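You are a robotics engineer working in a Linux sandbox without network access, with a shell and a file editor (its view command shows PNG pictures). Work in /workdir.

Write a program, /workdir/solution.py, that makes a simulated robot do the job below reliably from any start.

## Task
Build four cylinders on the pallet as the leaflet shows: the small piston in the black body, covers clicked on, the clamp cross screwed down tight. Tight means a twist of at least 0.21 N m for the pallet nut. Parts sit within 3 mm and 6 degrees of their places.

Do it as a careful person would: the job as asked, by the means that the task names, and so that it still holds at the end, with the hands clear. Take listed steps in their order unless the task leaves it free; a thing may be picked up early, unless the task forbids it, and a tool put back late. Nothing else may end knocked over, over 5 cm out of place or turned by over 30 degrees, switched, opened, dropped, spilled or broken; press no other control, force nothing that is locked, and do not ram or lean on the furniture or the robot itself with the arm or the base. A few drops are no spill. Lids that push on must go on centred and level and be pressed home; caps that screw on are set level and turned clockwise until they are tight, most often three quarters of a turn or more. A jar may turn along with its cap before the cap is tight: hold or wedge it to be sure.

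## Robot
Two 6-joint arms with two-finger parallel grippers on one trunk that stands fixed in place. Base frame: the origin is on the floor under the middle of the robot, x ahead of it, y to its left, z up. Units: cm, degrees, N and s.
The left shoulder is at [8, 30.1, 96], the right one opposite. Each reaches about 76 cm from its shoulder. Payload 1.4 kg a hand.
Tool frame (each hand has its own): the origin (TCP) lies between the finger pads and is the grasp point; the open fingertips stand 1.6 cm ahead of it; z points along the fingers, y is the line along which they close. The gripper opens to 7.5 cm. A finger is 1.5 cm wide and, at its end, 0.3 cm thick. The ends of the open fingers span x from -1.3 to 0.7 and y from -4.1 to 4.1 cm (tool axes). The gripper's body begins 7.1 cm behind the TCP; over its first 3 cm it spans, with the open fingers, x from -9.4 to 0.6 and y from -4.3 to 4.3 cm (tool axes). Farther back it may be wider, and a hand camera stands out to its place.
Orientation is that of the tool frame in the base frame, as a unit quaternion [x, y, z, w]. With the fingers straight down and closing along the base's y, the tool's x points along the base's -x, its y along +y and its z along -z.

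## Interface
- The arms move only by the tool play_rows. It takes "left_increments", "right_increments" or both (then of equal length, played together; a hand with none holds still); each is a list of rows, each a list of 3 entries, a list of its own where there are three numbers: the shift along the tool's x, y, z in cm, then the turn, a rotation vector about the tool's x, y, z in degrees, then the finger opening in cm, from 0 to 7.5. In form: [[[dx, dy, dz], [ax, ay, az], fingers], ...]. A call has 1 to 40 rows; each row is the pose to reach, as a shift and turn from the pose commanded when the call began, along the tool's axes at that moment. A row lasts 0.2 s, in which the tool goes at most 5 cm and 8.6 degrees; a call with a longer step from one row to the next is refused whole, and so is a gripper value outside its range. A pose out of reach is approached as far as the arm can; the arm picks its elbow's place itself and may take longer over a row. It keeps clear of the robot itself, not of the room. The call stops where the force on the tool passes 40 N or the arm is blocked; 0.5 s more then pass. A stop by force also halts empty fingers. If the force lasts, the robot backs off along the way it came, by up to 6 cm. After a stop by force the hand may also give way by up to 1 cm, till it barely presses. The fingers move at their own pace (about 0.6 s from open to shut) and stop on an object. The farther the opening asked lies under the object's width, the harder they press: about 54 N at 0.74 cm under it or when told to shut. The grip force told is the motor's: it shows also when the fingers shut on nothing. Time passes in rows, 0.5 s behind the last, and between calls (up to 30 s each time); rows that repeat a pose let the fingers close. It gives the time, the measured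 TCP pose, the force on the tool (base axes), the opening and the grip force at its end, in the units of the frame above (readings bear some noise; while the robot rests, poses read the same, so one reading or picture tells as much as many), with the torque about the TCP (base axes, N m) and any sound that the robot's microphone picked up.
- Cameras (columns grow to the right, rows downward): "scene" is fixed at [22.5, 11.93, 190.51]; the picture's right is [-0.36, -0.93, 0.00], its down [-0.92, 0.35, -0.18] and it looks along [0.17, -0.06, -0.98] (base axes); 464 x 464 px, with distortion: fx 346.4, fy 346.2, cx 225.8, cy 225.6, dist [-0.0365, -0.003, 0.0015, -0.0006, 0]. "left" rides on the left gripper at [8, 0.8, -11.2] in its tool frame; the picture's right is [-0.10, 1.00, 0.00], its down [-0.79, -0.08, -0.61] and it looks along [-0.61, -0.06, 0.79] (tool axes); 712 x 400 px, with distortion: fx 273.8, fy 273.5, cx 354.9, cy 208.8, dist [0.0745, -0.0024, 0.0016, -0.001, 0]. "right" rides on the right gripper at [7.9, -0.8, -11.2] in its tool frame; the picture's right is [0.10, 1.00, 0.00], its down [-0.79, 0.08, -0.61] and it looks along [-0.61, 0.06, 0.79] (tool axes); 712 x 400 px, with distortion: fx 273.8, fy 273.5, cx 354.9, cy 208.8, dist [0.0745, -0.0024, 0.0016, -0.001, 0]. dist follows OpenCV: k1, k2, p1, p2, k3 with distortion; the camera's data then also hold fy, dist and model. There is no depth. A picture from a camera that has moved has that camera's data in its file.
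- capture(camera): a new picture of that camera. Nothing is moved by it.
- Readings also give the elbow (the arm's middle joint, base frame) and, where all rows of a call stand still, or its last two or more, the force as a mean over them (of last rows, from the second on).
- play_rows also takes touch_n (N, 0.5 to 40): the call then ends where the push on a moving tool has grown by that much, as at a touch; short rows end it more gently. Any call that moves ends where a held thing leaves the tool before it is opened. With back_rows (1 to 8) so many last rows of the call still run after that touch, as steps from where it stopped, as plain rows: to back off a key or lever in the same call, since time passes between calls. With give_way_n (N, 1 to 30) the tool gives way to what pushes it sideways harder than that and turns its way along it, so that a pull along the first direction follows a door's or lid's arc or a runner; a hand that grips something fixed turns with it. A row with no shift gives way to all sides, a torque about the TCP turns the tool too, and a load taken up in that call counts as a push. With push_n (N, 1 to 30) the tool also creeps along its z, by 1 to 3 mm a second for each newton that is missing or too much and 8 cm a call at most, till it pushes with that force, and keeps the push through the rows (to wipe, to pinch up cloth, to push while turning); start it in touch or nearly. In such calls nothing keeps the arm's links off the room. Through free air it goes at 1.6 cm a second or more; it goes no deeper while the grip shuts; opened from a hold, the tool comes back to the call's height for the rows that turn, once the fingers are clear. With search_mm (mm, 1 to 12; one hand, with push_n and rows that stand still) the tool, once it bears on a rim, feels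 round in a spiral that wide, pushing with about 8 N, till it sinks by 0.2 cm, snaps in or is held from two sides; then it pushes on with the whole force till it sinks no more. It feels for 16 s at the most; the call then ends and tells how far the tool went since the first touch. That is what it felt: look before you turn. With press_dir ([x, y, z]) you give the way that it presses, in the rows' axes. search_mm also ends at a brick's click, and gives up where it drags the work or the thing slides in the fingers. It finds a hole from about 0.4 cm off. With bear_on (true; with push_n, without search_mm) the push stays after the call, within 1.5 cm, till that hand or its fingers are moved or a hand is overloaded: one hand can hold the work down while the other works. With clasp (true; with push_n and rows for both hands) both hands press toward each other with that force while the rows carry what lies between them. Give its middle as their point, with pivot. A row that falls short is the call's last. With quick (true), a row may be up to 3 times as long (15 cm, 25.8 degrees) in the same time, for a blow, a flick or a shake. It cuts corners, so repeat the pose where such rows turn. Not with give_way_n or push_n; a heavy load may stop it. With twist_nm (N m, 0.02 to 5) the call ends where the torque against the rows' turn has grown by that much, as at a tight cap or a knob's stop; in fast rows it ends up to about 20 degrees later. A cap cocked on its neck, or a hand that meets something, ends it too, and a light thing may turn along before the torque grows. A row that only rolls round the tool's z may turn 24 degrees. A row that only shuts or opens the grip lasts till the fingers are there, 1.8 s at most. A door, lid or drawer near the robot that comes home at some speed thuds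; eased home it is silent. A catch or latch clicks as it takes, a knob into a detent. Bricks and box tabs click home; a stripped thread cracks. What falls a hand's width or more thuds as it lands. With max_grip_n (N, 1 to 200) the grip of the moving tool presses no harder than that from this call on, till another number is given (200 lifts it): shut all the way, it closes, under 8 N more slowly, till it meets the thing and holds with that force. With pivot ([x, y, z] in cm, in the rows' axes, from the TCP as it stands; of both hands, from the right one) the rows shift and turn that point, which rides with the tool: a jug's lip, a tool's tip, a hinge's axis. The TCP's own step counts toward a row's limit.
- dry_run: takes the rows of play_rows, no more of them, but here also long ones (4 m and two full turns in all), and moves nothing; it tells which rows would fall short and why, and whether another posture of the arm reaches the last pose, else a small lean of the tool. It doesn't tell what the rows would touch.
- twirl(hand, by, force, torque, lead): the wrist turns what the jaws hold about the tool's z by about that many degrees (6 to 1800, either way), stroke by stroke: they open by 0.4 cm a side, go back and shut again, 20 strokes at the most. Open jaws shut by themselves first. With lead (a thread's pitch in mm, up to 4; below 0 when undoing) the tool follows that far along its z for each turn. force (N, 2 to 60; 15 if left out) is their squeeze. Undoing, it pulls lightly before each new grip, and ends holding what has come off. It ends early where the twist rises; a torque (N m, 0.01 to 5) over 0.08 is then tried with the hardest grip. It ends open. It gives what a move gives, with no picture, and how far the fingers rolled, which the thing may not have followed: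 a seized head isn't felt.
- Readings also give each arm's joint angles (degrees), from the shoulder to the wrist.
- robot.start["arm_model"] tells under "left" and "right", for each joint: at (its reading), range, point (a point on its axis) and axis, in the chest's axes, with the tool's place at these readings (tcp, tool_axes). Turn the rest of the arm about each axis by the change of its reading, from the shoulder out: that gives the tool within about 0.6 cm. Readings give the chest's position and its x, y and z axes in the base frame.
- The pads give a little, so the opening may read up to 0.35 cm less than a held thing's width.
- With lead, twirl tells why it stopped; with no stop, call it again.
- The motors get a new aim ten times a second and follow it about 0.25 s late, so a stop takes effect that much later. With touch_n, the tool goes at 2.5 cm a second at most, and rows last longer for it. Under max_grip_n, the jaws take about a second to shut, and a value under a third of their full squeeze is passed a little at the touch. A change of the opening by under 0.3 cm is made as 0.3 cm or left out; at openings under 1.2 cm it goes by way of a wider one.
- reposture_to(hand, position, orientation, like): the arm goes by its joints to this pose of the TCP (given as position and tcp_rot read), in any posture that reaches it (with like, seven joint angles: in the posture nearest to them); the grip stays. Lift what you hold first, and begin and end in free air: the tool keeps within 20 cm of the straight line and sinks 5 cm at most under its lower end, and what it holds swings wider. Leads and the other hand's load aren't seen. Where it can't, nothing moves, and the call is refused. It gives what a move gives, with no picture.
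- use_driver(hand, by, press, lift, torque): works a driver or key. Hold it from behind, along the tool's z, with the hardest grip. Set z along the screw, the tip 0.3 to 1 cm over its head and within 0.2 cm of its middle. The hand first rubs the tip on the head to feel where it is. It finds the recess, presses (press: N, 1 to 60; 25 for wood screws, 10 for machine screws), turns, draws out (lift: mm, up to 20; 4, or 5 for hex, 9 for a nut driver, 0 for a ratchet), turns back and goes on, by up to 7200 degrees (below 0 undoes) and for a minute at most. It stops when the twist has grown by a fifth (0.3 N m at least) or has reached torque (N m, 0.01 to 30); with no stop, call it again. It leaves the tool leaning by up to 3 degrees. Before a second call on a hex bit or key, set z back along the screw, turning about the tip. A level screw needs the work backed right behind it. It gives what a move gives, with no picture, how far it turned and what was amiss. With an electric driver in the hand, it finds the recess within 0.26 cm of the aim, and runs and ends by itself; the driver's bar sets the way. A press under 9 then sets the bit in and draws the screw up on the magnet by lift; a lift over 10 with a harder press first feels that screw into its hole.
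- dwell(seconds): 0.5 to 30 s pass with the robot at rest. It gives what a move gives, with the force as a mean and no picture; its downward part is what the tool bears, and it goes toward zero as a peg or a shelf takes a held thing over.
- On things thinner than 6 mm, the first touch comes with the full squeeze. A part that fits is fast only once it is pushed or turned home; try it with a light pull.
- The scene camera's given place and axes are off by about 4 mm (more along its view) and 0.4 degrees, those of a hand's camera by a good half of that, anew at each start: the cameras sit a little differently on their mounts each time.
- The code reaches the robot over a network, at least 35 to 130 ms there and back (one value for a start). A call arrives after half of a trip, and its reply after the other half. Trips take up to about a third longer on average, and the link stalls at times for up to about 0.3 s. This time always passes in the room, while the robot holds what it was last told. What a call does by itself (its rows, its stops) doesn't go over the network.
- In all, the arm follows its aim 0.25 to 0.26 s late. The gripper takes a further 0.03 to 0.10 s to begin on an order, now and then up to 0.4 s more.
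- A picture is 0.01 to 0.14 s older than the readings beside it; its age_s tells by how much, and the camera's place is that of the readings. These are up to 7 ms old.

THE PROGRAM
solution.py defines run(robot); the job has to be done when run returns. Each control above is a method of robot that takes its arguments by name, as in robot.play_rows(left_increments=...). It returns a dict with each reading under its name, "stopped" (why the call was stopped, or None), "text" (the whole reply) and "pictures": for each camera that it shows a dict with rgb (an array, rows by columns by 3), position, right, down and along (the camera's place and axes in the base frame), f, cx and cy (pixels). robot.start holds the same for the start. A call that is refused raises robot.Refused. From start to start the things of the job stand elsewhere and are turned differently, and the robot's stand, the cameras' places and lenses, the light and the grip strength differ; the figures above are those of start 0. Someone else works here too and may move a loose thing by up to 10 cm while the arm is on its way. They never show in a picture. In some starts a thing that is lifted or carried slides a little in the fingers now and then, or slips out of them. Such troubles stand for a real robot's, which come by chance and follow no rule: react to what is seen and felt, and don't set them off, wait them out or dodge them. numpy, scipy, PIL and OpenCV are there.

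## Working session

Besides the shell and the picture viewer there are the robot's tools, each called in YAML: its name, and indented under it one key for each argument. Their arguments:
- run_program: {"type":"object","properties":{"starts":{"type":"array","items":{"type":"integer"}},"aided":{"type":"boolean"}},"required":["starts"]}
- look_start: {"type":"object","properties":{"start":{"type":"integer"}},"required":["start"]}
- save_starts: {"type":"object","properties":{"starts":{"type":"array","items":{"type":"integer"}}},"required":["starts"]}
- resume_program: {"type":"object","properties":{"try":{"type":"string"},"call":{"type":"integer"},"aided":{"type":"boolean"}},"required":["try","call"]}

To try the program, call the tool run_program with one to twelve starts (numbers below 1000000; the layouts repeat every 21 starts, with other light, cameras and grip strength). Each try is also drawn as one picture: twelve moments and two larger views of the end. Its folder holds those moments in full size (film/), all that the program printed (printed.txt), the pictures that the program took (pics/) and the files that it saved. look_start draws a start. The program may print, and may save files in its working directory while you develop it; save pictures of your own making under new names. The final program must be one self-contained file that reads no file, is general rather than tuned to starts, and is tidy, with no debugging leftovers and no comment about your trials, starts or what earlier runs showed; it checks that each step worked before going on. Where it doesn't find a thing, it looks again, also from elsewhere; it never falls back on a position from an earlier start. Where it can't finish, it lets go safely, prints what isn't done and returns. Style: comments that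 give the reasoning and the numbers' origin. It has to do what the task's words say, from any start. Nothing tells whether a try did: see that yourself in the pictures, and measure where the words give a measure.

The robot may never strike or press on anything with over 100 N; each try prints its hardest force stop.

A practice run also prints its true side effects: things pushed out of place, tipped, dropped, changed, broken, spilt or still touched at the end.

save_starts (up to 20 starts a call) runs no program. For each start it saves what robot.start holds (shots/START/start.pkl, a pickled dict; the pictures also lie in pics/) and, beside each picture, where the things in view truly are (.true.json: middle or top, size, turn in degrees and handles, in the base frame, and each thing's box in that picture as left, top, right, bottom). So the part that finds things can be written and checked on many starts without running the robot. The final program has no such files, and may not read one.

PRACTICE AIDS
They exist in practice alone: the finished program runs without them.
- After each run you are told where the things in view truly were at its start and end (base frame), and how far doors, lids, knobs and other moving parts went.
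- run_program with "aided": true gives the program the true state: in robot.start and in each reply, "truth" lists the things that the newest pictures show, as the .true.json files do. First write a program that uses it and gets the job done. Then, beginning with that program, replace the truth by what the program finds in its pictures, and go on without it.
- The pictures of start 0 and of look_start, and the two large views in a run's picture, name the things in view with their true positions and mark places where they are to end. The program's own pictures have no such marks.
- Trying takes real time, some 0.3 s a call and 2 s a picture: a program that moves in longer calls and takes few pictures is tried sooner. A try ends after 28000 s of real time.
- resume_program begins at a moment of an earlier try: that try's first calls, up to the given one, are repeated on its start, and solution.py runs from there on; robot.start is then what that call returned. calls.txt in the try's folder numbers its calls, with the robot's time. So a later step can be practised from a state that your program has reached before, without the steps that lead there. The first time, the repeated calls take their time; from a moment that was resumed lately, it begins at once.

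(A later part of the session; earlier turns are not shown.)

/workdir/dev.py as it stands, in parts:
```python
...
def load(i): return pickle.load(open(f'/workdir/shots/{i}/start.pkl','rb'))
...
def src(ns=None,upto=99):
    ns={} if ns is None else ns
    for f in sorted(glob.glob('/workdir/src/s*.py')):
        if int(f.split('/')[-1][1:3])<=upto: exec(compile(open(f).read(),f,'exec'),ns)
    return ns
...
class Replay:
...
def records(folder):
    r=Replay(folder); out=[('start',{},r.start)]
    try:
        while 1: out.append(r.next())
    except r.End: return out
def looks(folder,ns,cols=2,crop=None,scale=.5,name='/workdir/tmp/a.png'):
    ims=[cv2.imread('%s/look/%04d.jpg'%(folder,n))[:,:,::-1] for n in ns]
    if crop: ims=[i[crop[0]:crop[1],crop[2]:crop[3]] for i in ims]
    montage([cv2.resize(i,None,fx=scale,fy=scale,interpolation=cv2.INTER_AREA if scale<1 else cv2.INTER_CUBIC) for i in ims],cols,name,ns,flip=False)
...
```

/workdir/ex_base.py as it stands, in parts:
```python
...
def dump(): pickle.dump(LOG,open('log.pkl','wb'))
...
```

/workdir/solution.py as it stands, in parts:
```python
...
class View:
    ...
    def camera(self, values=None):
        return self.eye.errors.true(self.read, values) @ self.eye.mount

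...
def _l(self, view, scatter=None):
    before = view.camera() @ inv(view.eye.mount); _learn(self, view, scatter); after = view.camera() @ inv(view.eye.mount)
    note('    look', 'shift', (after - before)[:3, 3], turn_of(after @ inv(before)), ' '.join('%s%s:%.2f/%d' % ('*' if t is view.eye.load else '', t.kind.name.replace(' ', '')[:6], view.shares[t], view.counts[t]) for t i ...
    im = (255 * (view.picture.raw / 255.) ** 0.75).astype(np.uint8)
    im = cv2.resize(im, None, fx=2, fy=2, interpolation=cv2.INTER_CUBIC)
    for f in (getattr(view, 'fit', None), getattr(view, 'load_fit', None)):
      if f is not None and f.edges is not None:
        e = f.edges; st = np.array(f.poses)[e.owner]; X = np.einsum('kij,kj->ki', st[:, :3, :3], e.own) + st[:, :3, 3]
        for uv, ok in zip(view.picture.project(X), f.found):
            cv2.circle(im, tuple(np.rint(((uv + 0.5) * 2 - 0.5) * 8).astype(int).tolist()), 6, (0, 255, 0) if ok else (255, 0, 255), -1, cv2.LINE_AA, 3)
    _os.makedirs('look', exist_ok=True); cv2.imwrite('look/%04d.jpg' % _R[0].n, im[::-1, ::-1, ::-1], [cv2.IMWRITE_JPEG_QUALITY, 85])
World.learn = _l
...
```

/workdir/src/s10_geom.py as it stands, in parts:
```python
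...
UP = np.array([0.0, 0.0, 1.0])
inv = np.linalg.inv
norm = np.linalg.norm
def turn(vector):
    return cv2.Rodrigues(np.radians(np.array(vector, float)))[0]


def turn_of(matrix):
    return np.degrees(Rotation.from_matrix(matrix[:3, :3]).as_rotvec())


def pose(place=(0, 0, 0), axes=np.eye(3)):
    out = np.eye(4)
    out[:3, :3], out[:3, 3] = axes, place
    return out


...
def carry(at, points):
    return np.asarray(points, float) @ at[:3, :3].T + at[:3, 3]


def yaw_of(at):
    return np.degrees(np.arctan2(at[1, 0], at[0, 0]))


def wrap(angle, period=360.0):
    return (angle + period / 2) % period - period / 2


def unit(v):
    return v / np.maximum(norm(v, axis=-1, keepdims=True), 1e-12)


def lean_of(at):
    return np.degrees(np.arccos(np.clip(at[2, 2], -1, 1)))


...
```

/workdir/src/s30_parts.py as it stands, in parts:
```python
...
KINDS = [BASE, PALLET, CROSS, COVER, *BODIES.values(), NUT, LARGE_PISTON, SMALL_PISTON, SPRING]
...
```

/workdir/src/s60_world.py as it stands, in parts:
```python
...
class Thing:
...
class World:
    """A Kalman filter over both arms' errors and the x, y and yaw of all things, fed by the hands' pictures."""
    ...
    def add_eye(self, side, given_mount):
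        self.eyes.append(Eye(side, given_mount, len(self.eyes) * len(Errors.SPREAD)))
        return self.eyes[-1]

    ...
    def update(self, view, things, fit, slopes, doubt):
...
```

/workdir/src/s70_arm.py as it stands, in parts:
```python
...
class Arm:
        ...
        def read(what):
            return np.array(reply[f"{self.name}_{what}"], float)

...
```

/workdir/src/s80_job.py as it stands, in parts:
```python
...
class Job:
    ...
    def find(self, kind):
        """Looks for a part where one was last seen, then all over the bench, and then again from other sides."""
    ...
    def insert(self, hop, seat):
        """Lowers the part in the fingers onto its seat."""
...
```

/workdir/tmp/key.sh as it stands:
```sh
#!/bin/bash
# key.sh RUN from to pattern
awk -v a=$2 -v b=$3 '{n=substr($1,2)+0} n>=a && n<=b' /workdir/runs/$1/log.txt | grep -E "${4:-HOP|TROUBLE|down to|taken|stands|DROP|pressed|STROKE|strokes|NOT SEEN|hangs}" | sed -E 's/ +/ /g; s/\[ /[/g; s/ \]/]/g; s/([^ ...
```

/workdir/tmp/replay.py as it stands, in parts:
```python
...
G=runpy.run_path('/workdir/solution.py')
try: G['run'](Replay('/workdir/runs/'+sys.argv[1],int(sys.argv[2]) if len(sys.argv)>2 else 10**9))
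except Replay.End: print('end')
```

View /workdir/tmp/a.png

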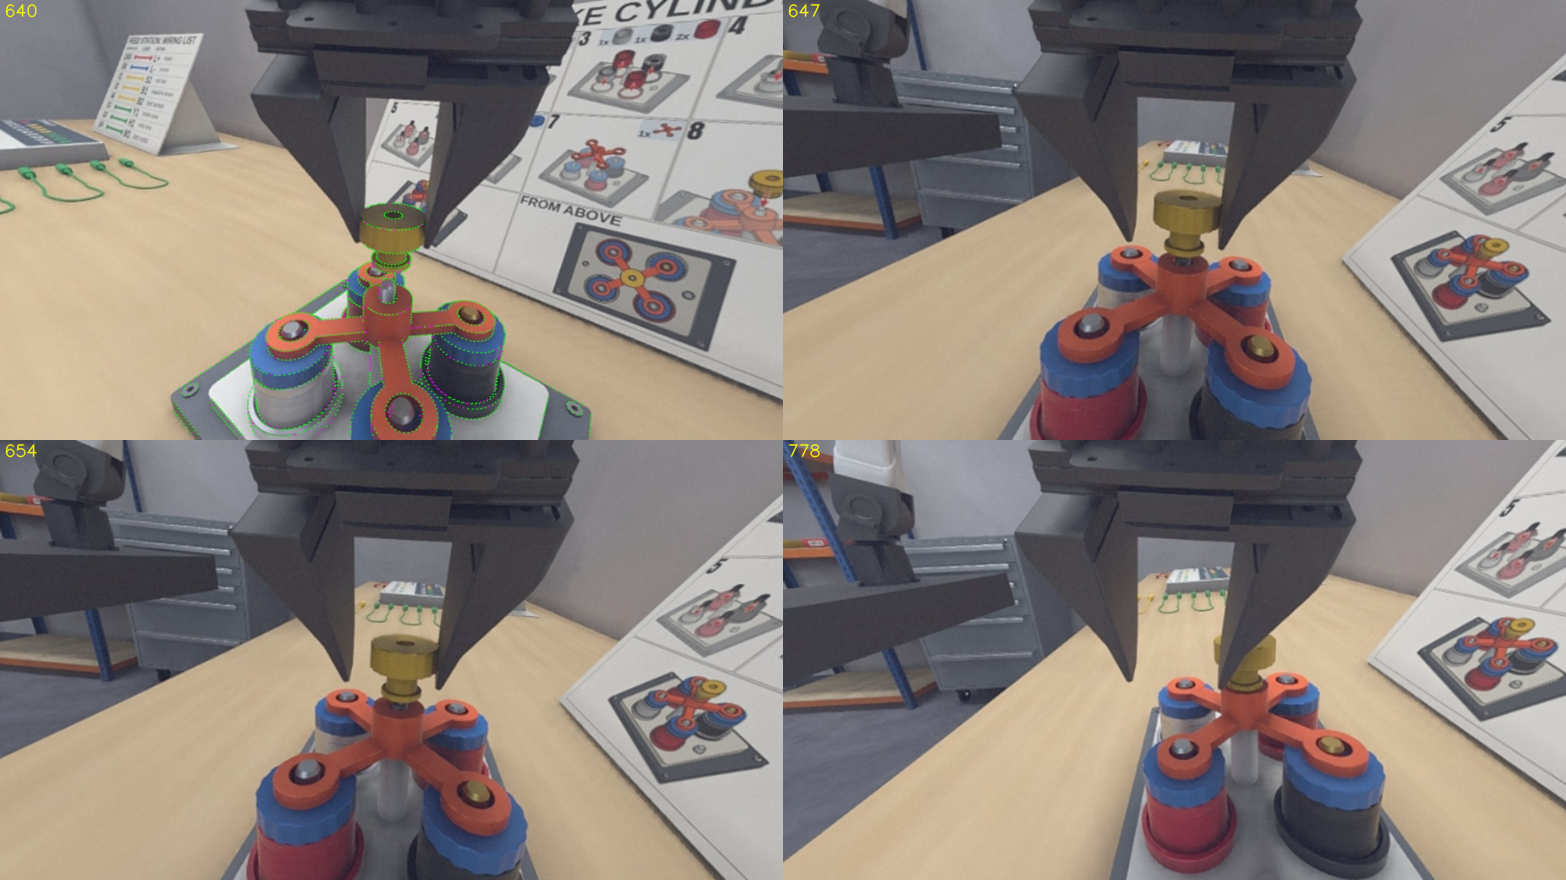

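```bash
cd /workdir; cat > tmp/press.py <<'E'
import sys,re; sys.path.insert(0,'/workdir')
import dev,numpy as np
np.set_printoptions(suppress=True,precision=2,linewidth=200)
S=dev.src(); globals().update(S)
for run in sys.argv[1:]:
    R=dev.records('runs/'+run); L=open('runs/%s/log.txt'%run).read().split('\n')
    prev=None
    for l in L:
        m=re.match(r'\[(\d+) \d+\] pressed (\d+)',l)
        if 'HOP cover' in l: hop=l
        if not m: continue
        n,f=int(m[1]),int(m[2]); name,kw,rep=R[n]; h='left' if 'left_increments' in kw else 'right'
        P=lambda r:pose(r[h+'_position'],Rotation.from_quat(r[h+'_tcp_rot']).as_matrix())
        if f==14:
            p0=P(R[n-1][2]); q0=np.array(R[n-1][2][h+'_joint angles']); print(run,re.sub(' +',' ',hop[hop.find(']',12)+1:])[:50],q0[:6])
        p=P(rep); d=turn_of(inv(p0)@p)
        print('   ',n,f,'d',(p-p0)[:3,3],'rot',d,'dq',(np.array(rep[h+'_joint angles'])-q0)[:6],'F',np.array(rep[h+'_contact_force']),'SNAP' if 'snap' in rep['text'] else '', 'STOP' if rep['stopped'] else '')
        if n>446 and run.endswith('7'): break
E
python tmp/press.py 012_start7 012_start0 012_start2 012_start3 012_start4 | sed -E 's/ +/ /g; s/\[ /[/g; s/ \]/]/g; s/([^0-9])0\.([0-9])/\1.\2/g'
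```

```text
012_start7 left cost .0 tilt 25 yaws -5 -30 [55. 3.4 78.46] [28.2 57.6 0. 58.3 38.5 88.6]
 375 14 d [-.28 .17 -.71] rot [-.19 .75 -.11] dq [0. .5 0. .4 -.2 .2] F [-.4 0. 14.3] 
 376 18 d [-.49 .07 -.88] rot [-.25 1.28 .1] dq [.2 .6 0. .6 -.1 .3] F [-2.7 1.2 16.9] SNAP 
012_start7 left cost .2 tilt 20 yaws 25 10 [54.99 10.1 78.4 [22.9 58.1 0. 55.5 49.4 100.7]
 402 14 d [-.23 .06 -.65] rot [-.38 .44 .08] dq [.1 .5 0. .7 -.5 .1] F [1.8 -.8 13.4] 
 403 18 d [-.34 .01 -.86] rot [-.38 .66 .19] dq [.2 .7 0. .8 -.6 .1] F [-3.1 1.2 17.] SNAP 
012_start7 right cost .2 tilt 30 yaws 65 40 [48.21 3.4 78.4 [40.6 44.7 0. 83.1 15.3 90.4]
 426 14 d [-.48 .05 -.72] rot [-1.22 .77 .37] dq [0. .6 0. .4 -.1 -1.2] F [1.5 1.1 14.7] 
 427 18 d [-.58 .06 -.88] rot [-1.58 1.41 .45] dq [0. .9 0. 0. .6 -1.5] F [.9 1.3 17.5] 
 428 22 d [-.82 -.03 -1.26] rot [-1.79 2.09 .6] dq [0. 1.3 0. -.1 1. -1.7] F [1.3 1.4 20.5] 
 429 26 d [-.12 .26 -.16] rot [-1.22 -.39 .52] dq [-.1 .2 0. .4 -.8 -1.4] F [-1.4 -2.1 4.] STOP
012_start7 right cost .2 tilt 30 yaws 65 40 [48.21 3.4 78.4 [40.7 44.6 0. 83.5 14.9 90.]
 440 14 d [-.48 -.21 -.61] rot [-.4 .62 -.06] dq [.1 0. 0. 1.3 -.7 -.4] F [1.2 1.4 11.] 
 441 18 d [-.67 -.12 -.76] rot [-.5 .58 -.02] dq [.3 0. 0. 1.6 -1. -.5] F [2.8 2.9 14.9] 
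 442 22 d [-.05 .05 -.09] rot [.23 -1.05 -.19] dq [.2 -.5 0. 1.6 -2.2 .1] F [.4 .6 4.3] STOP
012_start7 right cost .2 tilt 30 yaws 65 40 [48.21 3.4 78.4 [40.7 44.8 0. 82.7 16.1 89.9]
 483 14 d [-.56 -.06 -.78] rot [-.49 .21 -.07] dq [.2 -.1 0. 1.8 -1.5 -.3] F [.8 1.3 10.4] 
012_start0 left cost .2 tilt 20 yaws -20 10 [55.27 15.08 78 [16.9 52.2 0. 66.9 42.4 97.6]
 371 14 d [-.27 .12 -.76] rot [-.38 .55 .07] dq [0. .5 0. .7 -.5 0.] F [.6 -.4 13.4] 
 372 18 d [-.34 .04 -.87] rot [-.36 .55 .18] dq [.2 .5 0. 1.1 -.9 .1] F [.4 -1. 16.7] 
 373 22 d [-.47 .05 -1.06] rot [-.63 1. .23] dq [.2 .8 0. .9 -.5 .1] F [-1.5 .6 20.1] SNAP 
012_start0 left cost .0 tilt 20 yaws -10 -25 [55.2 8.37 78. [23.1 57.9 0. 57. 44.9 88.1]
 395 14 d [-.13 .1 -.51] rot [-.08 .73 -.02] dq [.1 .7 0. -.2 .3 .2] F [-3.6 1.9 13.3] 
 396 18 d [-.17 .16 -.66] rot [-.17 .88 -.03] dq [0. .6 0. .2 -.1 .2] F [-.8 .1 16.9] SNAP 
012_start0 left cost .0 tilt 20 yaws 0 -20 [48.47 15.22 78. [18.4 37.4 0. 94.9 27.3 87.7]
 427 14 d [-.17 .11 -.37] rot [-.16 .76 .34] dq [0. .4 0. 0. .2 .2] F [-.4 -.5 15.] 
 428 18 d [-.25 .02 -.54] rot [-.2 .64 .24] dq [.2 .5 0. .4 -.3 .3] F [-.1 .3 17.3] SNAP 
012_start0 right cost 2.0 tilt 40 yaws 80 40 [48.41 8.5 78.4 [42.4 49.2 0. 80.3 10.6 90.5]
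 451 14 d [-.36 -.33 -.7] rot [.26 1.01 -.07] dq [0. .3 0. .8 0. .3] F [-.8 -1.6 14.8] 
 452 18 d [-.08 .01 -.31] rot [.24 -.03 -.09] dq [.1 .2 0. .5 -.7 .4] F [1.1 -.9 .7] SNAP STOP
012_start2 right cost .5 tilt 35 yaws 35 30 [59.7 -.16 78. [29.3 60.9 0. 54.1 24.9 87.5]
 435 14 d [-.43 -.06 -1.16] rot [-.07 1.62 -.15] dq [.1 1. 0. 0. .5 0.] F [-2.6 -1.6 11.7] 
 436 18 d [-.19 .13 -.36] rot [-.4 -.09 -.12] dq [.1 -.2 0. 1.2 -1.1 -.3] F [-5.4 -2.4 .4] STOP
012_start2 right cost .5 tilt 35 yaws 35 30 [59.7 -.16 78. [29.6 59.8 0. 56.4 22.8 88.]
 454 14 d [-.47 -.3 -1.08] rot [.1 .95 -.15] dq [0. 0. 0. 2. -1.1 0.] F [5.9 2.6 10.7] 
 455 18 d [-.23 -.06 -.39] rot [.06 -.58 -.22] dq [.1 -1. 0. 3.1 -2.8 .1] F [-4.2 -2.9 .2] STOP
012_start2 right cost .5 tilt 35 yaws 35 30 [59.7 -.16 78. [29.5 61. 0. 54.1 24.4 87.9]
 466 14 d [-.25 .07 -.09] rot [-.38 -.81 -.21] dq [.1 -1.3 0. 3.1 -2.5 -.3] F [-.2 .3 -.8] STOP
012_start2 right cost .5 tilt 35 yaws 35 30 [59.7 -.16 78. [29.4 59.9 0. 56.7 22.8 87.5]
 485 14 d [-.08 .15 -.06] rot [-.15 -1.02 -.07] dq [.1 -.9 0. 2.2 -2.4 0.] F [-2.1 -1.9 .5] STOP
012_start2 right cost .5 tilt 35 yaws 35 30 [59.7 -.16 78. [29.7 60.9 0. 54.3 24.4 88.]
 496 14 d [-.17 -.04 -.09] rot [.24 -.64 -.14] dq [.2 -1.1 0. 2.7 -2.2 .4] F [-.7 -1.9 .2] STOP
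012_start2 right cost .5 tilt 35 yaws 35 30 [59.7 -.16 78. [29.2 60.3 0. 55.6 23.6 87.6]
 507 14 d [-.51 .03 -1.01] rot [-.12 1.01 -.34] dq [.3 .3 0. 1.3 -.8 0.] F [3. 2.6 11.1] 
 508 18 d [-.24 .29 -.38] rot [-.39 -.52 -.41] dq [.3 -.5 0. 2.1 -2.3 -.3] F [-.9 -.9 2.2] SNAP STOP
012_start2 right cost 1.1 tilt 30 yaws 55 -15 [59.6 -6.91 78 [27. 63.8 0. 45.5 42.5 108.1]
 533 14 d [-.43 -.07 -1.05] rot [.42 .77 -.24] dq [0. .2 0. 1.8 -1. -.2] F [1.2 .2 11.4] 
 534 18 d [-.48 -.1 -1.26] rot [.41 .88 -.34] dq [.1 .2 0. 2.2 -1.4 -.2] F [1.8 .7 16.4] 
 535 22 d [-.1 -.07 -.52] rot [-.14 -.59 .28] dq [.1 -1.1 0. 3.6 -3.1 .3] F [-3.8 -3.3 .2] SNAP STOP
012_start2 left cost .3 tilt 30 yaws -10 -35 [52.92 -.07 7 [32.7 52.2 0. 69.4 26.3 89.7]
 557 14 d [-.37 .23 -.87] rot [.27 1.41 -.21] dq [-.1 .9 0. -.1 .8 -.3] F [-.9 .6 12.8] 
 558 18 d [-.5 .22 -.97] rot [.3 1.77 -.1] dq [-.1 1.1 0. -.3 1.2 -.3] F [-.2 -.2 17.] 
 559 22 d [-.67 .39 -1.34] rot [.28 2.18 -.16] dq [-.1 1.2 0. .3 .8 -.3] F [1.5 -1.5 20.5] SNAP 
012_start2 right cost .0 tilt 20 yaws 20 25 [52.77 -6.89 78 [26.7 50.7 0. 69.4 34.9 88.]
 584 14 d [-.23 -.08 -.8] rot [.27 .32 -.14] dq [.1 .3 0. 1.3 -1.3 .3] F [3.4 1.3 13.1] 
 585 18 d [-.3 -.16 -1.1] rot [.38 .81 -.26] dq [.1 .8 0. 1. -1. .4] F [-1.1 -.4 15.9] SNAP 
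012_start3 left cost .0 tilt 25 yaws 10 -35 [50.64 -1.25 78 [35.1 53.6 0. 65.4 36.2 89.]
 412 14 d [-.28 .06 -.75] rot [-.3 .85 .25] dq [.2 .6 0. .4 -.2 .3] F [.2 .8 13.5] 
 413 18 d [-.32 .17 -.96] rot [-.33 .86 .11] dq [.1 .6 0. 1. -.7 .2] F [-.4 -.4 17.7] SNAP 
012_start3 right cost .2 tilt 25 yaws -10 40 [50.56 5.51 78 [38.8 60.4 0. 53.1 40.6 89.6]
 437 14 d [-.32 -.05 -.58] rot [-.14 .32 -.08] dq [.1 -.3 0. 1.7 -1.2 -.2] F [1.4 .4 13.4] 
 438 18 d [-.54 0. -.82] rot [-.16 .97 -.26] dq [.3 .3 0. .9 -.3 -.1] F [-2.5 -1.8 17.5] SNAP 
012_start3 right cost .1 tilt 25 yaws 20 35 [43.83 -1.4 78. [38.3 38.2 0. 95. 21.4 91.8]
 464 14 d [-.28 .02 -.35] rot [-.37 .39 .01] dq [0. .2 0. .3 -.1 -.4] F [.2 .1 14.3] 
 465 18 d [-.42 -.05 -.48] rot [-.25 1.15 .01] dq [.1 .5 0. -.1 .6 -.3] F [-1.3 -1.3 17.5] 
 466 22 d [-.55 -.18 -.65] rot [-.45 1.34 -.06] dq [.1 .5 0. .4 .4 -.4] F [-1. -1.1 22.4] 
 467 26 d [-.61 -.38 -.97] rot [-.26 2.01 .08] dq [-.1 1. 0. .1 .9 -.4] F [.3 .5 25.3] SNAP 
012_start3 left cost 1.2 tilt 20 yaws -90 -35 [43.77 5.4 78. [33.1 37.9 0. 93.5 29. 88.5]
 502 14 d [-.06 .15 -.44] rot [-.29 .59 .12] dq [0. .6 0. 0. 0. .4] F [.4 -.7 16.] SNAP 
012_start4 left cost .4 tilt 25 yaws -20 15 [59.7 15.54 78. [16.3 60.8 0. 51.9 44.5 101.5]
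 354 14 d [-.32 .05 -.72] rot [-.2 .45 -.06] dq [0. 0. 0. 1.8 -1.2 0.] F [.5 -1.4 13.8] 
 355 18 d [-.46 .07 -.94] rot [-.38 1.02 -.02] dq [0. .5 0. 1. -.3 -.2] F [-.2 .1 16.8] SNAP 
012_start4 left cost .2 tilt 30 yaws -35 -20 [59.69 8.72 78 [21. 58.9 0. 57.6 32.1 89.]
 378 14 d [-.41 .13 -.73] rot [-.21 1.12 -.14] dq [.1 .5 0. .4 .3 .2] F [1.8 .7 14.6] 
 379 18 d [-.52 .26 -.89] rot [-.19 1.83 -.06] dq [0. .9 0. -.2 1.2 .2] F [-2.5 .4 17.6] 
 380 22 d [-.13 -.1 -.41] rot [-.04 .48 -.02] dq [.2 .6 0. -.4 .3 .1] F [1.8 -.7 3.] SNAP STOP
012_start4 left cost .2 tilt 25 yaws 10 0 [52.91 8.72 78.46 [25.4 49.2 0. 74. 33.1 98.9]
 409 14 d [-.26 .19 -.6] rot [-.2 .58 .15] dq [0. .3 0. .8 -.5 0.] F [.2 -.7 14.8] 
 410 18 d [-.39 .26 -.81] rot [-.54 .94 .22] dq [0. .7 0. .5 -.1 .1] F [-2. .3 16.7] SNAP 
012_start4 left cost .2 tilt 30 yaws -60 -15 [52.88 15.57 7 [16.5 39. 0. 95.3 14.8 88.8]
 433 14 d [-.28 0. -.43] rot [-.3 .64 -.08] dq [.1 .4 0. .2 .1 .1] F [.5 .4 14.1] 
 434 18 d [-.43 .03 -.55] rot [-.06 1.08 -.29] dq [0. .5 0. .2 .3 -.1] F [-.6 .6 18.2] 
 435 22 d [-.65 .13 -.79] rot [-.14 1.66 -.41] dq [0. .7 0. .3 .6 -.1] F [-2.5 .8 20.9] 
 436 26 d [-.81 .16 -1.13] rot [-.19 2.28 -.44] dq [0. 1.2 0. .1 1. 0.] F [.2 .3 24.8] 
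 437 30 d [.08 -.19 -.15] rot [.28 -.2 -.66] dq [0. .4 0. -.1 -.5 -.4] F [.4 .2 5.3] STOP
012_start4 left cost .2 tilt 30 yaws -60 -15 [52.88 15.57 7 [16.8 39.3 0. 94.9 15. 89.]
 448 14 d [-.43 .18 -.4] rot [-.3 .74 -.57] dq [-.1 .1 0. .5 .2 .2] F [.9 -.5 12.1] 
 449 18 d [-.55 .13 -.49] rot [-.17 .6 -.47] dq [0. -.2 0. 1.3 -.5 .2] F [1.7 -.2 13.9] 
 450 22 d [-.58 .37 -.62] rot [-.33 .74 -.68] dq [-.2 -.1 0. 1.5 -.6 .2] F [.3 -.3 18.] 
 451 26 d [.06 .01 -.04] rot [-.01 -1.24 -.77] dq [-.1 -.6 0. 1.6 -2.3 0.] F [2.1 -.3 1.7] STOP
012_start4 left cost .2 tilt 30 yaws -60 -15 [52.88 15.57 7 [16.7 39.4 0. 94.3 15.5 89.1]
 462 14 d [-.43 .07 -.56] rot [-.23 .41 .28] dq [.1 .2 0. 1. -.5 .3] F [0. -.3 13.] 
 463 18 d [-.48 .29 -.7] rot [-.37 .77 .06] dq [-.1 .2 0. 1.2 -.5 .2] F [.5 .1 16.6] 
 464 22 d [-.76 .32 -.93] rot [-.3 1.14 .13] dq [0. .3 0. 1.6 -.5 .2] F [1.5 .4 19.5] 
 465 26 d [-.79 .42 -1.02] rot [-.4 1.26 .16] dq [-.1 .4 0. 1.7 -.6 .3] F [.7 -.5 23.2] 
 466 30 d [-.08 .1 -.38] rot [-.1 -.94 .08] dq [-.1 -.2 0. 1.8 -2.4 .1] F [-.6 .7 5.7] SNAP STOP
```

```bash
cd /workdir; tmp/key.sh 012_start8 120 230 "HOP|taken|hold|DROP|m4|down to" 150; python - <<'E'
import dev
R=dev.records('runs/012_start8')
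for n in range(190,301):
    name,kw,rep=R[n]
    if name=='capture':
        for t in rep['truth']:
            if t['name'] in('small piston',) and n<235: print(n,t['name'],t['centre'],t['tilt'],t['foot_top_z'])
E
ls runs/012_start8/look | awk '{n=$1+0} n>135 && n<225' | tr '\n' ' '
```

```text
[120 145] taken red body width 3.88 off [.25 -.05 .89]
[122 146] hold share .72/87 surprise 1.6 loose [-.09 .05 .01 .17 .59 -0.] used [-.05 .03 .02 .11 .4 0.]
[124 152] hold share .88/76 surprise 2.3 loose [-.07 .09 .01 .53 .62 -.01] used [-.04 .06 .02 .33 .4 0.]
[127 155] hold share .92/74 surprise 4.0 loose [-.12 .09 .01 .73 1.23 .01] used [-.07 .06 .02 .49 .87 .01]
[129 157] m4 [.08 0. .15]
[130 158] down to .8 [-.02 .04 .08]
[133 161] HOP silver body [36.56 47.86] left cost .0 tilt 20 yaws 30 -25 [48.08 10.5 75.8] True
[143 174] taken silver body width 3.88 off [.2 -.01 .98]
[145 176] hold share .93/55 surprise 12.0 loose [-.27 .12 -0. .44 .91 0.] used [-.16 .07 .04 .31 .62 0.]
[146 180] DROPPED silver body [49.01 22.12] : [[1.0, .0, .0], [.0, 1.0, .0], [.0, .0, 1.0]]
[149 183] HOP silver body [47.36 30.74] left cost .0 tilt 20 yaws 0 -25 [48.07 10.49 75.8] True
[158 193] taken silver body width 3.88 off [.02 -.03 .92]
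[160 194] hold share .95/54 surprise 6.9 loose [-.21 .09 -.05 .36 1.05 -.01] used [-.12 .05 0. .25 .74 0.]
[162 198] hold share .91/52 surprise 7.4 loose [-.22 .1 -.05 .41 1.04 -.01] used [-.11 .06 0. .28 .66 -0.]
[165 200] hold share .84/48 surprise 7.1 loose [-.22 .09 -.04 .35 1.14 -.01] used [-.12 .05 .01 .26 .75 -0.]
[167 202] m4 [.12 -.08 .06]
[169 203] hold share .87/49 surprise 6.7 loose [-.21 .08 -.04 .39 1.13 -.01] used [-.11 .05 .01 .29 .74 0.]
[172 206] hold share .87/49 surprise 7.2 loose [-.22 .09 -.05 .38 1.09 -.01] used [-.12 .05 .01 .28 .72 -0.]
[174 208] m4 [.15 .04 .01]
[176 210] hold share .89/50 surprise 7.1 loose [-.21 .09 -.04 .41 1.2 -.02] used [-.12 .05 .01 .3 .8 -0.]
[179 212] hold share .88/49 surprise 7.1 loose [-.22 .09 -.04 .39 1.14 -.01] used [-.12 .05 .01 .29 .74 -0.]
[181 215] m4 [-.06 .07 .08]
[182 216] down to .8 [-.04 .06 .19]
[185 218] HOP small piston [41.98 -5.55] left cost .0 tilt 25 yaws -45 -30 [54.97 3.71 76.2] True
[196 230] taken small piston width .84 off [.17 0. .89]
[198 231] hold share .95/61 surprise .2 loose [0. .02 .03 .13 -.11 0.] used [-.01 .01 .01 .08 -.05 -0.]
[200 234] hold share .73/68 surprise 63.7 loose [.2 .24 -.61 1.83 -1.61 -.09] used [.2 .24 -.61 1.82 -1.62 -.09]
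[203 236] hold share .80/66 surprise 4.5 loose [-.22 -.18 -.17 -1.82 2.16 -.04] used [-.07 -.05 -0. -.37 .54 -0.]
[205 239] m4 [.14 -.01 .57]
[207 240] hold share .81/68 surprise 5.8 loose [-.11 -.08 -.21 -.65 .94 .01] used [-0. .01 -.08 -.12 .24 -0.]
[210 242] hold share .84/67 surprise 4.0 loose [-.18 -.14 -.1 -1.22 1.65 -.01] used [-.08 -.06 -.01 -.45 .67 -0.]
[212 245] m4 [-.02 -.09 .11]
[213 246] down to 2.0 [.2 -.07 .94]
[214 247] down to 2.0 [.18 -.2 .88]
[216 249] hold share .77/66 surprise 2.0 loose [0. .02 .03 1.41 -1.22 -.05] used [-.01 0. .02 .14 .03 -0.]
[219 251] hold share .79/66 surprise 5.2 loose [-.2 -.17 -.13 -1.62 1.95 -.02] used [-.08 -.07 -.02 -.54 .72 -0.]
[221 253] m4 [.03 -.09 .21]
[222 255] down to 2.0 [.01 -.11 .86]
[223 256] down to 2.0 [.11 -.18 .85]
[225 258] hold share .83/68 surprise 3.5 loose [-.07 -.05 -.18 .17 .03 -.02] used [.02 .03 -.06 .17 -.05 -0.]
[228 260] hold share .81/66 surprise 4.8 loose [-.14 -.12 -.24 -.96 1.21 -.02] used [-0. .01 -.06 -.04 .15 -0.]
[230 262] m4 [.08 -.15 .54]
193 small piston [41.9, -5.6, 76.3] 0 [74.0, 78.6]
198 small piston [41.8, -5.6, 77.4] 1 [75.1, 79.7]
200 small piston [55.2, 3.6, 82.3] 1 [79.9, 84.6]
203 small piston [55.2, 3.5, 81.4] 4 [79.0, 83.7]
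207 small piston [55.1, 3.5, 82.5] 3 [80.2, 84.9]
210 small piston [55.2, 3.5, 81.3] 3 [78.9, 83.6]
216 small piston [55.0, 3.5, 82.1] 2 [79.8, 84.4]
219 small piston [55.2, 3.4, 81.4] 3 [79.0, 83.7]
225 small piston [55.2, 3.4, 82.6] 2 [80.3, 85.0]
228 small piston [55.3, 3.3, 81.5] 3 [79.1, 83.8]
232 small piston [55.1, 3.4, 81.8] 2 [79.5, 84.1]
0139.jpg 0145.jpg 0147.jpg 0149.jpg 0151.jpg 0157.jpg 0160.jpg 0162.jpg 0165.jpg 0169.jpg 0172.jpg 0176.jpg 0179.jpg 0185.jpg 0187.jpg 0193.jpg 0198.jpg 0200.jpg 0203.jpg 0207.jpg 0210.jpg 0216.jpg 0219.jpg 
```

```bash
cd /workdir; python - <<'E'
import dev
dev.looks('runs/012_start8',[198,200,203,210],cols=4,scale=1.6,crop=(300,650,590,830))
dev.looks('runs/012_start8',[145,147,149],cols=2,scale=.5,name='tmp/b.png')
E
```

```text
(no output)
```

View /workdir/tmp/a.png

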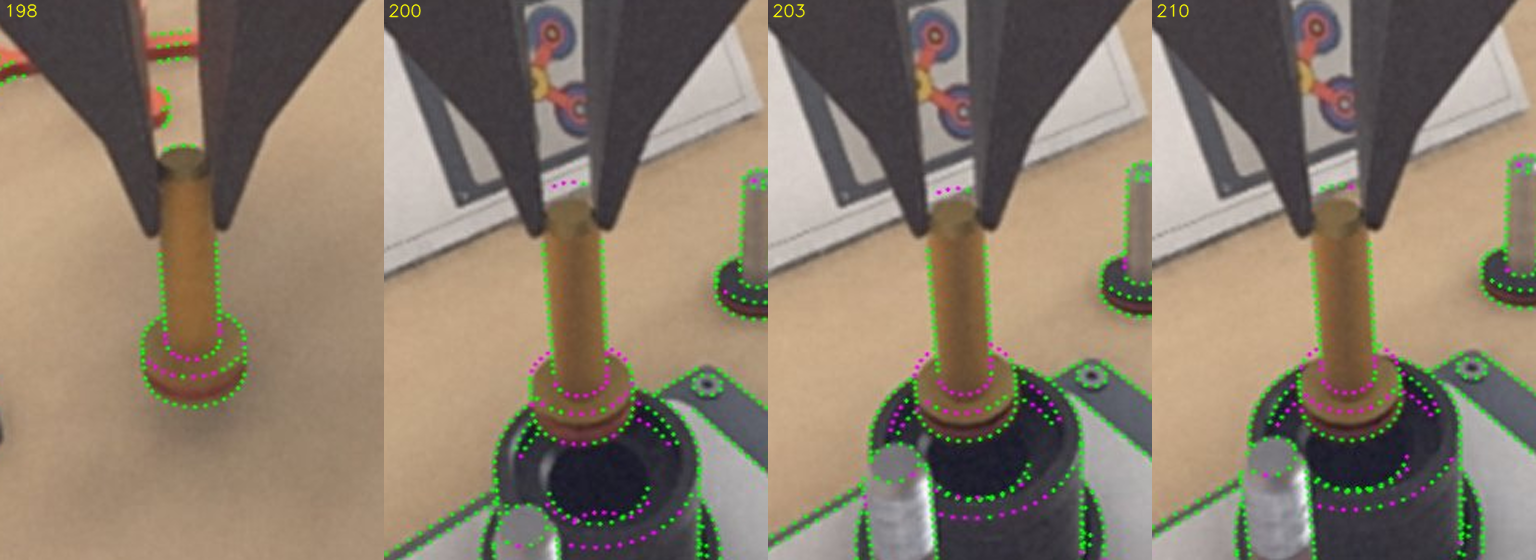

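View /workdir/tmp/b.png

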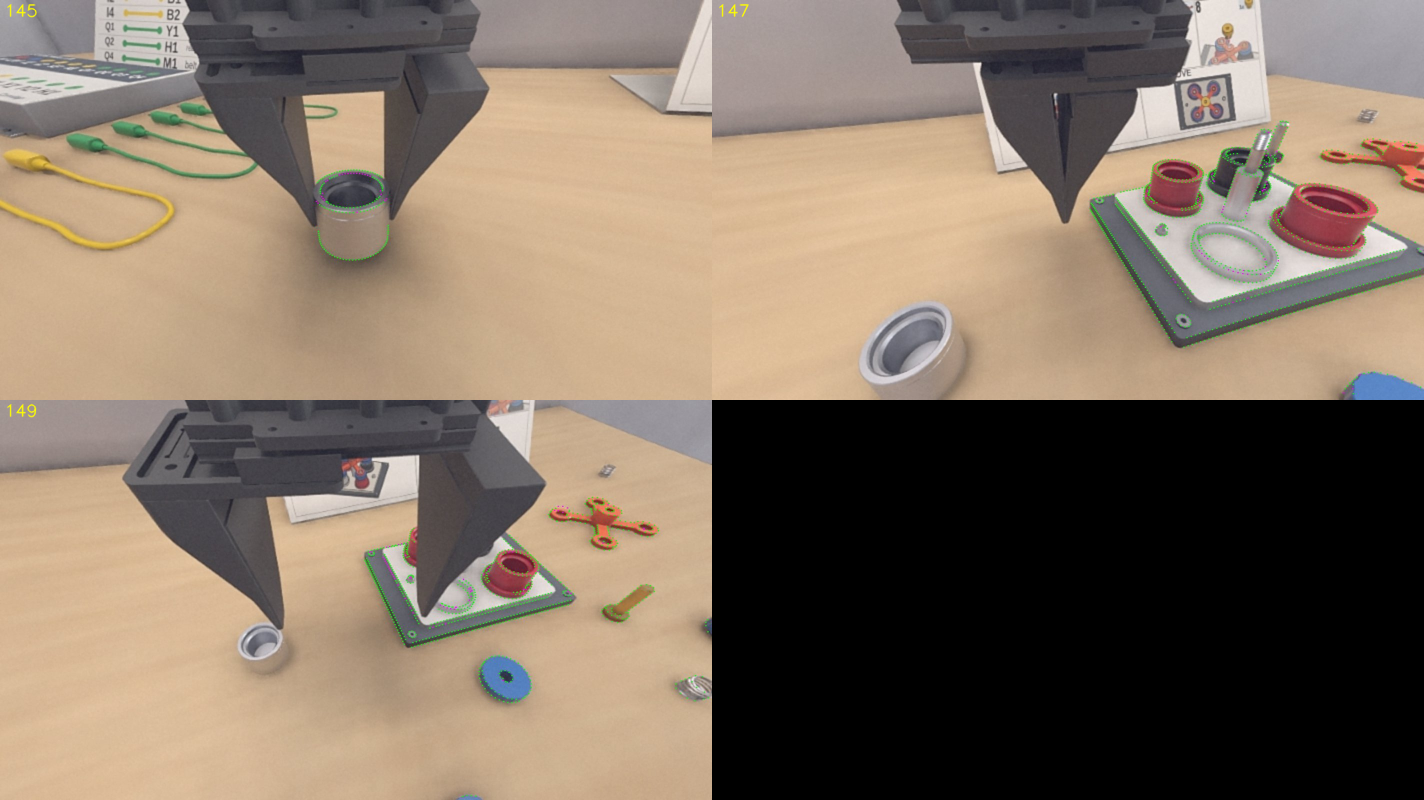

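```bash
cd /workdir; cat tmp/replay.py; cp solution.py runs/sol012.py; cat > tmp/dump.py <<'E'
# dump.py RUN sol.py : replays, stores the world before and after each look
import sys,os,pickle,copy; sys.path.insert(0,'/workdir')
import dev,numpy as np
run,sol=sys.argv[1:3]
os.makedirs('/workdir/tmp/ds/'+run,exist_ok=True); os.chdir('/workdir/tmp/ds/'+run)
src=open(sol).read().replace("cv2.imwrite('look/","0 and cv2.imwrite('look/")
S={}; exec(compile(src,sol,'exec'),S)
out=[]
def snap(w):
    ix=lambda t: w.things.index(t) if t in w.things else None
    return copy.deepcopy(dict(things=[{**vars(t),'kind':t.kind.name} for t in w.things],doubt=w.doubt.astype(np.float64),
      eyes=[dict(mount=e.mount,given_mount=e.given_mount,gain=e.gain,opening=e.opening,hold=e.hold,taken=e.taken,load=ix(e.load),values=e.errors.values,posture=e.errors.posture) for e in w.eyes]))
ov=S['World'].open_view; ln=S['World'].learn; cur={}
def open_view(self,eye,data):
    cur.clear(); cur.update(n=S['_R'][0].n,eye=self.eyes.index(eye),before=snap(self)); return ov(self,eye,data)
def learn(self,view,scatter=None):
    ln(self,view,scatter); a=snap(self); del a['doubt']
    out.append({**cur,'after':a,'tool':view.camera()@np.linalg.inv(view.eye.mount),'scatter':{self.things.index(t):v for t,v in (scatter or {}).items() if t in self.things},
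       'shares':{self.things.index(t):(view.shares[t],view.counts[t]) for t in view.shares if t in self.things}})
S['World'].open_view,S['World'].learn=open_view,learn
r=dev.Replay('/workdir/runs/'+run)
try: S['run'](r)
except r.End: pass
pickle.dump(out,open('looks.pkl','wb')); print(run,len(out))
E
(for s in 0 1 2 3; do python tmp/dump.py 012_start$s /workdir/runs/sol012.py; done) & (for s in 4 6 7 8; do python tmp/dump.py 012_start$s /workdir/runs/sol012.py; done); wait; du -sh runs tmp/ds; df -h /workdir | tail -1
```

```text
import sys,os,runpy; sys.path.insert(0,'/workdir')
from dev import *
G=runpy.run_path('/workdir/solution.py')
try: G['run'](Replay('/workdir/runs/'+sys.argv[1],int(sys.argv[2]) if len(sys.argv)>2 else 10**9))
except Replay.End: print('end')
done
real 128 cpu 127
012_start0 154
not done: the red body doesn't go in
real 52 cpu 49
012_start1 59
done
real 185 cpu 188
012_start4 173
not done: the black body doesn't go in
real 33 cpu 32
012_start6 53
not done: the right hand met something
real 160 cpu 163
012_start2 186
not done: the cover doesn't go in
real 139 cpu 136
012_start7 145
not done: the small piston doesn't go in
real 90 cpu 89
012_start8 82
done
real 134 cpu 158
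012_start3 171
1.4G	runs
135M	tmp/ds
/dev/vda        252G  3.1G   79G   4% /
```

```bash
cd /workdir; cat > tmp/ds.py <<'E'
import sys,pickle,copy; sys.path.insert(0,'/workdir')
import dev,numpy as np
np.set_printoptions(suppress=True,precision=2,linewidth=200)
S=dev.src(); globals().update(S)
KN={k.name:k for k in KINDS}
TN={'pallet':'cylinder pallet','red body':'cylinder body','black body':'cylinder body','silver body':'cylinder body','large piston':'large piston','small piston':'small piston','spring':'return spring','cover':'cylinder cover','clamp cross':'clamp cross','nut':'pallet nut'}
HT={'pallet':8.1,'red body':3.2,'black body':3.2,'silver body':3.2,'large piston':4.6,'small piston':4.6,'spring':1.6,'cover':1.4,'clamp cross':2.2,'nut':2.6}
def looks(run): return pickle.load(open('/workdir/tmp/ds/%s/looks.pkl'%run,'rb'))
def world(s):
    w=World(); w.doubt=s['doubt'].copy()
    for d in s['things']:
        t=Thing(KN[d['kind']],d['at'],d['slot']); vars(t).update({**d,'kind':t.kind}); w.things.append(t)
    for side,e in zip((1,-1),s['eyes']):
        eye=w.add_eye(side,e['given_mount'])
        for k in 'mount gain opening hold taken'.split(): setattr(eye,k,e[k])
        eye.load=None if e['load'] is None else w.things[e['load']]; eye.errors.values=e['values'].copy(); eye.errors.posture=e['posture']
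    return w
def truth_of(T,kind,near):
    c=[t for t in T if t['name']==TN[kind]]
    if not c: return None
    t=min(c,key=lambda t:norm(np.array(t['centre'])-near))
    return t if norm(np.array(t['centre'])-near)<3 else None
def pic(rec): return list(rec[2]['pictures'].values())[0]
E
cat > tmp/ev.py <<'E'
from ds import *
for run in sys.argv[1:]:
    R=dev.records('/workdir/runs/'+run); L=looks(run); last=None; acc=[]
    ends=[t for r in R for t in r[2].get('truth',[]) if t['name']=='cylinder pallet'][-1]
    def flush():
        if acc:
            E=np.array([a[1] for a in acc]); print(run[4:],acc[0][0],'%-12s'%acc[0][2],'tilt %2.0f'%acc[0][3],len(acc),'err(ahead,left,up)',E.mean(0),'sd',E.std(0),'true tilt',[a[4] for a in acc][:4],'est %.1f'%acc[-1][5])
        acc.clear()
    for l in L:
        e=l['after']['eyes'][l['eye']]
        if e['load']!=last: flush()
        last=e['load']
        if last is None: continue
        kind=l['after']['things'][last]['kind']; P=[t for t in l['after']['things'] if t['kind']=='pallet'][0]
        if kind=='pallet' : continue
        at=l['tool']@e['hold']; mid=carry(at,UP*HT[kind]/2)
        if norm(mid[:2]-P['at'][:2,3])>6: continue
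        yaw=wrap(yaw_of(P['at'])-ends['yaw']); est=turn([0,0,-yaw])@(mid-P['at'][:3,3])
        t=truth_of(R[l['n']][2]['truth'],kind,est+[*ends['centre'][:2],75])
        if t is None: continue
        err=est-(np.array(t['centre'])-[*ends['centre'][:2],75])
        ahead=unit((l['tool']@e['mount'])[:3,2]*[1,1,0]); 
        acc.append((l['n'],[err@ahead,err@np.cross(UP,ahead),err[2]],kind,180-lean_of(l['tool']),t['tilt'],lean_of(at)))
    flush()
E
cd tmp; python ev.py 012_start{0,1,2,3,4,6,7,8} | sed -E 's/ +/ /g; s/\[ /[/g; s/ \]/]/g; s/([^0-9])0\.([0-9])/\1.\2/g; s/err\(ahead,left,up\)//; s/true tilt//; s/start//' | sort -k3,4 -s
```

```text
0 90 black body tilt 19 2  [-.01 -.02 -.01] sd [.03 .02 .01]  [1, 1] est .1
2 123 black body tilt 40 2  [.12 .01 -.02] sd [.02 0. .01]  [0, 0] est .2
3 96 black body tilt 20 2  [.05 .02 0.] sd [.01 0. 0.]  [0, 0] est .6
4 106 black body tilt 24 2  [.06 .04 -.01] sd [.03 .01 .02]  [1, 1] est .3
6 125 black body tilt 50 16  [-.03 -.06 .06] sd [.03 .05 .04]  [0, 0, 2, 1] est 2.9
7 74 black body tilt 18 2  [.07 0. -.06] sd [.02 .01 .01]  [1, 1] est .7
8 69 black body tilt 20 4  [.07 -.01 -.02] sd [.03 .03 .03]  [1, 0, 1, 1] est .1
0 466 clamp cross tilt 40 4  [-.06 .05 -.02] sd [.03 .02 .03]  [1, 0, 0, 0] est .2
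2 606 clamp cross tilt 24 2  [-0. 0. .03] sd [.03 .01 0.]  [1, 1] est 1.1
3 522 clamp cross tilt 20 6  [-.03 -.01 0.] sd [.03 .03 .02]  [0, 0, 0, 0] est .3
4 483 clamp cross tilt 45 6  [-.05 .04 .02] sd [.03 .04 .05]  [0, 1, 0, 0] est .4
0 412 cover tilt 20 4  [.01 .01 -.03] sd [.05 .02 .03]  [0, 1, 0, 0] est .3
0 443 cover tilt 40 2  [-.1 .07 -.01] sd [.04 .02 .03]  [0, 0] est .2
2 427 cover tilt 35 16  [.01 .03 -0.] sd [.04 .03 .04]  [0, 0, 1, 1] est 1.1
2 549 cover tilt 30 2  [.03 -.01 -.06] sd [.01 .02 .01]  [1, 0] est .3
3 404 cover tilt 26 2  [-0. -.01 .02] sd [.01 .01 .04]  [1, 1] est .3
3 456 cover tilt 25 2  [0. -0. 0.] sd [.01 .02 0.]  [0, 1] est .0
3 494 cover tilt 21 2  [-.01 .02 .02] sd [.04 .03 .01]  [1, 1] est .2
4 346 cover tilt 25 2  [.04 .01 -.03] sd [.05 .01 .02]  [0, 1] est .2
4 370 cover tilt 31 2  [-0. .01 .02] sd [.04 .01 .02]  [1, 1] est .2
4 394 cover tilt 25 4  [.03 .05 -.03] sd [.04 .03 .02]  [0, 0, 1, 0] est .2
7 393 cover tilt 20 2  [.02 0. -.05] sd [.04 .02 .01]  [0, 0] est .4
7 418 cover tilt 30 24  [-.06 -.02 -.01] sd [.04 .03 .03]  [0, 0, 3, 2] est .5
0 185 large piston tilt 26 4  [-.01 .02 .01] sd [.02 .03 .02]  [1, 1, 0, 0] est .1
0 216 large piston tilt 30 2  [.05 .02 -.01] sd [.03 .06 0.]  [0, 1] est .2
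0 237 large piston tilt 30 2  [-.03 .07 -.03] sd [.02 .01 .02]  [0, 0] est .2
2 212 large piston tilt 35 2  [.05 .1 -.06] sd [.03 .01 0.]  [0, 0] est .4
2 272 large piston tilt 25 2  [.03 .07 .02] sd [.02 .03 .01]  [0, 0] est .0
2 296 large piston tilt 35 2  [.03 .08 -.03] sd [0. .01 .01]  [0, 0] est .2
3 213 large piston tilt 20 6  [-.02 .02 .03] sd [.02 .03 .04]  [0, 0, 1, 0] est .1
3 249 large piston tilt 20 2  [-.01 -.05 .04] sd [.01 0. .02]  [0, 0] est .2
3 273 large piston tilt 19 2  [.03 -.03 .01] sd [0. .01 .02]  [0, 0] est .2
4 187 large piston tilt 25 2  [-.01 -.01 -.03] sd [.03 .03 .01]  [0, 0] est .2
4 207 large piston tilt 21 2  [-.02 .04 .02] sd [.04 .02 .03]  [1, 1] est .5
4 231 large piston tilt 50 4  [.01 .02 .07] sd [.05 .03 .08]  [0, 0, 0, 0] est .2
7 154 large piston tilt 20 2  [-.02 -.03 .01] sd [.01 .01 .03]  [0, 0] est .4
7 210 large piston tilt 20 4  [-.01 .02 -.02] sd [.03 .03 .02]  [0, 1, 1, 0] est .1
7 238 large piston tilt 25 2  [.01 .05 -.01] sd [0. .03 0.]  [0, 0] est .3
0 496 nut tilt 24 2  [-.08 -.03 -.02] sd [.01 .06 .03]  [0, 0] est .1
0 64 red body tilt 19 2  [-.03 .04 -.04] sd [.02 .04 .01]  [1, 1] est .2
0 136 red body tilt 29 2  [0. -0. -.01] sd [.03 0. .03]  [1, 1] est .2
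1 90 red body tilt 45 28  [.06 -.02 .01] sd [.04 .04 .06]  [0, 0, 1, 0] est .2
2 61 red body tilt 44 12  [-.05 .02 .01] sd [.03 .03 .04]  [1, 0, 1, 1] est .2
2 190 red body tilt 36 2  [.02 .05 .01] sd [.02 .04 .01]  [1, 1] est 1.2
3 116 red body tilt 14 2  [.05 .02 .05] sd [.01 .03 .01]  [1, 0] est .5
3 139 red body tilt 31 2  [.08 -.01 .05] sd [.03 .04 .03]  [1, 0] est .2
4 86 red body tilt 40 2  [.11 -.01 -.02] sd [.01 .01 .03]  [0, 0] est .1
4 144 red body tilt 34 2  [.07 .03 .01] sd [.02 .04 .01]  [1, 0] est .3
6 98 red body tilt 18 2  [.06 -.14 -0.] sd [.05 .09 .01]  [2, 1] est .8
7 95 red body tilt 19 2  [.04 -.01 -0.] sd [.01 .01 .03]  [0, 1] est .2
7 114 red body tilt 29 2  [-.01 .02 .03] sd [.02 0. .04]  [1, 0] est .1
8 99 red body tilt 19 2  [.01 .04 0.] sd [.01 .04 .01]  [1, 1] est .1
8 124 red body tilt 29 2  [.02 .01 -0.] sd [.01 .01 .01]  [1, 1] est .3
0 117 silver body tilt 19 2  [-.08 .02 -0.] sd [.05 .01 .01]  [1, 1] est .3
2 143 silver body tilt 24 8  [-.02 .05 .01] sd [.03 .03 .03]  [1, 1, 1, 1] est .4
3 159 silver body tilt 19 2  [.02 .02 .03] sd [0. .03 .01]  [1, 0] est .1
4 125 silver body tilt 19 2  [.02 .08 .07] sd [.01 .02 .08]  [1, 1] est .0
7 135 silver body tilt 18 2  [.03 .02 -.04] sd [.02 .01 .01]  [2, 2] est .4
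8 162 silver body tilt 20 6  [-.13 .02 .04] sd [.01 .02 .03]  [1, 1, 2, 1] est .2
0 160 small piston tilt 40 2  [.03 .04 .01] sd [.02 .01 .03]  [0, 0] est .2
2 234 small piston tilt 30 6  [.06 .08 -.02] sd [.03 .03 .03]  [0, 0, 1, 1] est .1
3 183 small piston tilt 20 4  [-.01 -.01 .02] sd [.03 .02 .03]  [0, 0, 1, 0] est .1
4 167 small piston tilt 30 2  [.02 .02 .05] sd [.04 0. .01]  [0, 0] est .1
7 183 small piston tilt 30 4  [-.15 .02 .13] sd [.04 .02 .05]  [2, 3, 2, 2] est .2
8 200 small piston tilt 25 24  [-.23 -.01 .36] sd [.04 .03 .05]  [1, 4, 3, 3] est .3
0 258 spring tilt 30 2  [.08 .04 -.02] sd [.01 .02 .02]  [0, 0] est .5
0 286 spring tilt 41 2  [-.03 .02 -0.] sd [.01 .01 .02]  [0, 0] est .2
0 308 spring tilt 41 2  [-.06 .04 .02] sd [.01 0. .02]  [1, 1] est .2
0 329 spring tilt 30 4  [.01 .08 -.06] sd [.01 .01 .03]  [0, 0, 1, 0] est .2
2 320 spring tilt 35 4  [.07 .08 -.02] sd [.03 .01 .03]  [1, 0, 1, 0] est .1
2 348 spring tilt 31 2  [.11 .06 .01] sd [.03 .01 0.]  [1, 0] est .1
2 369 spring tilt 25 4  [.01 .06 .03] sd [.01 .01 .03]  [1, 0, 1, 0] est .3
2 404 spring tilt 45 2  [-.03 .06 .09] sd [.03 0. .03]  [0, 1] est .4
3 295 spring tilt 20 6  [.08 -.03 .02] sd [.02 .04 .03]  [0, 0, 1, 0] est .1
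3 333 spring tilt 21 2  [.08 .05 .01] sd [.02 .02 .01]  [1, 0] est .1
3 354 spring tilt 41 2  [.08 0. .11] sd [.04 .03 .01]  [0, 1] est .2
3 377 spring tilt 15 4  [.09 .02 .02] sd [.03 .03 .03]  [0, 0, 1, 0] est .2
4 262 spring tilt 25 2  [-.02 .04 -.01] sd [.01 .06 .02]  [0, 0] est .1
4 282 spring tilt 30 2  [.1 .04 0.] sd [.02 .01 .01]  [0, 0] est .3
4 304 spring tilt 36 2  [.03 .02 .02] sd [.02 .02 .05]  [1, 1] est .3
4 326 spring tilt 41 2  [0. .02 .01] sd [0. 0. .01]  [1, 1] est .2
7 259 spring tilt 25 2  [.1 -.05 .03] sd [.02 0. .02]  [0, 0] est .2
7 281 spring tilt 20 6  [-.04 .02 -.01] sd [.03 .03 .02]  [1, 1, 1, 0] est .3
7 319 spring tilt 21 2  [0. .03 -.02] sd [.02 .03 .01]  [1, 0] est .4
7 339 spring tilt 30 2  [.03 .02 -.02] sd [.01 .05 .01]  [0, 0] est .2
```

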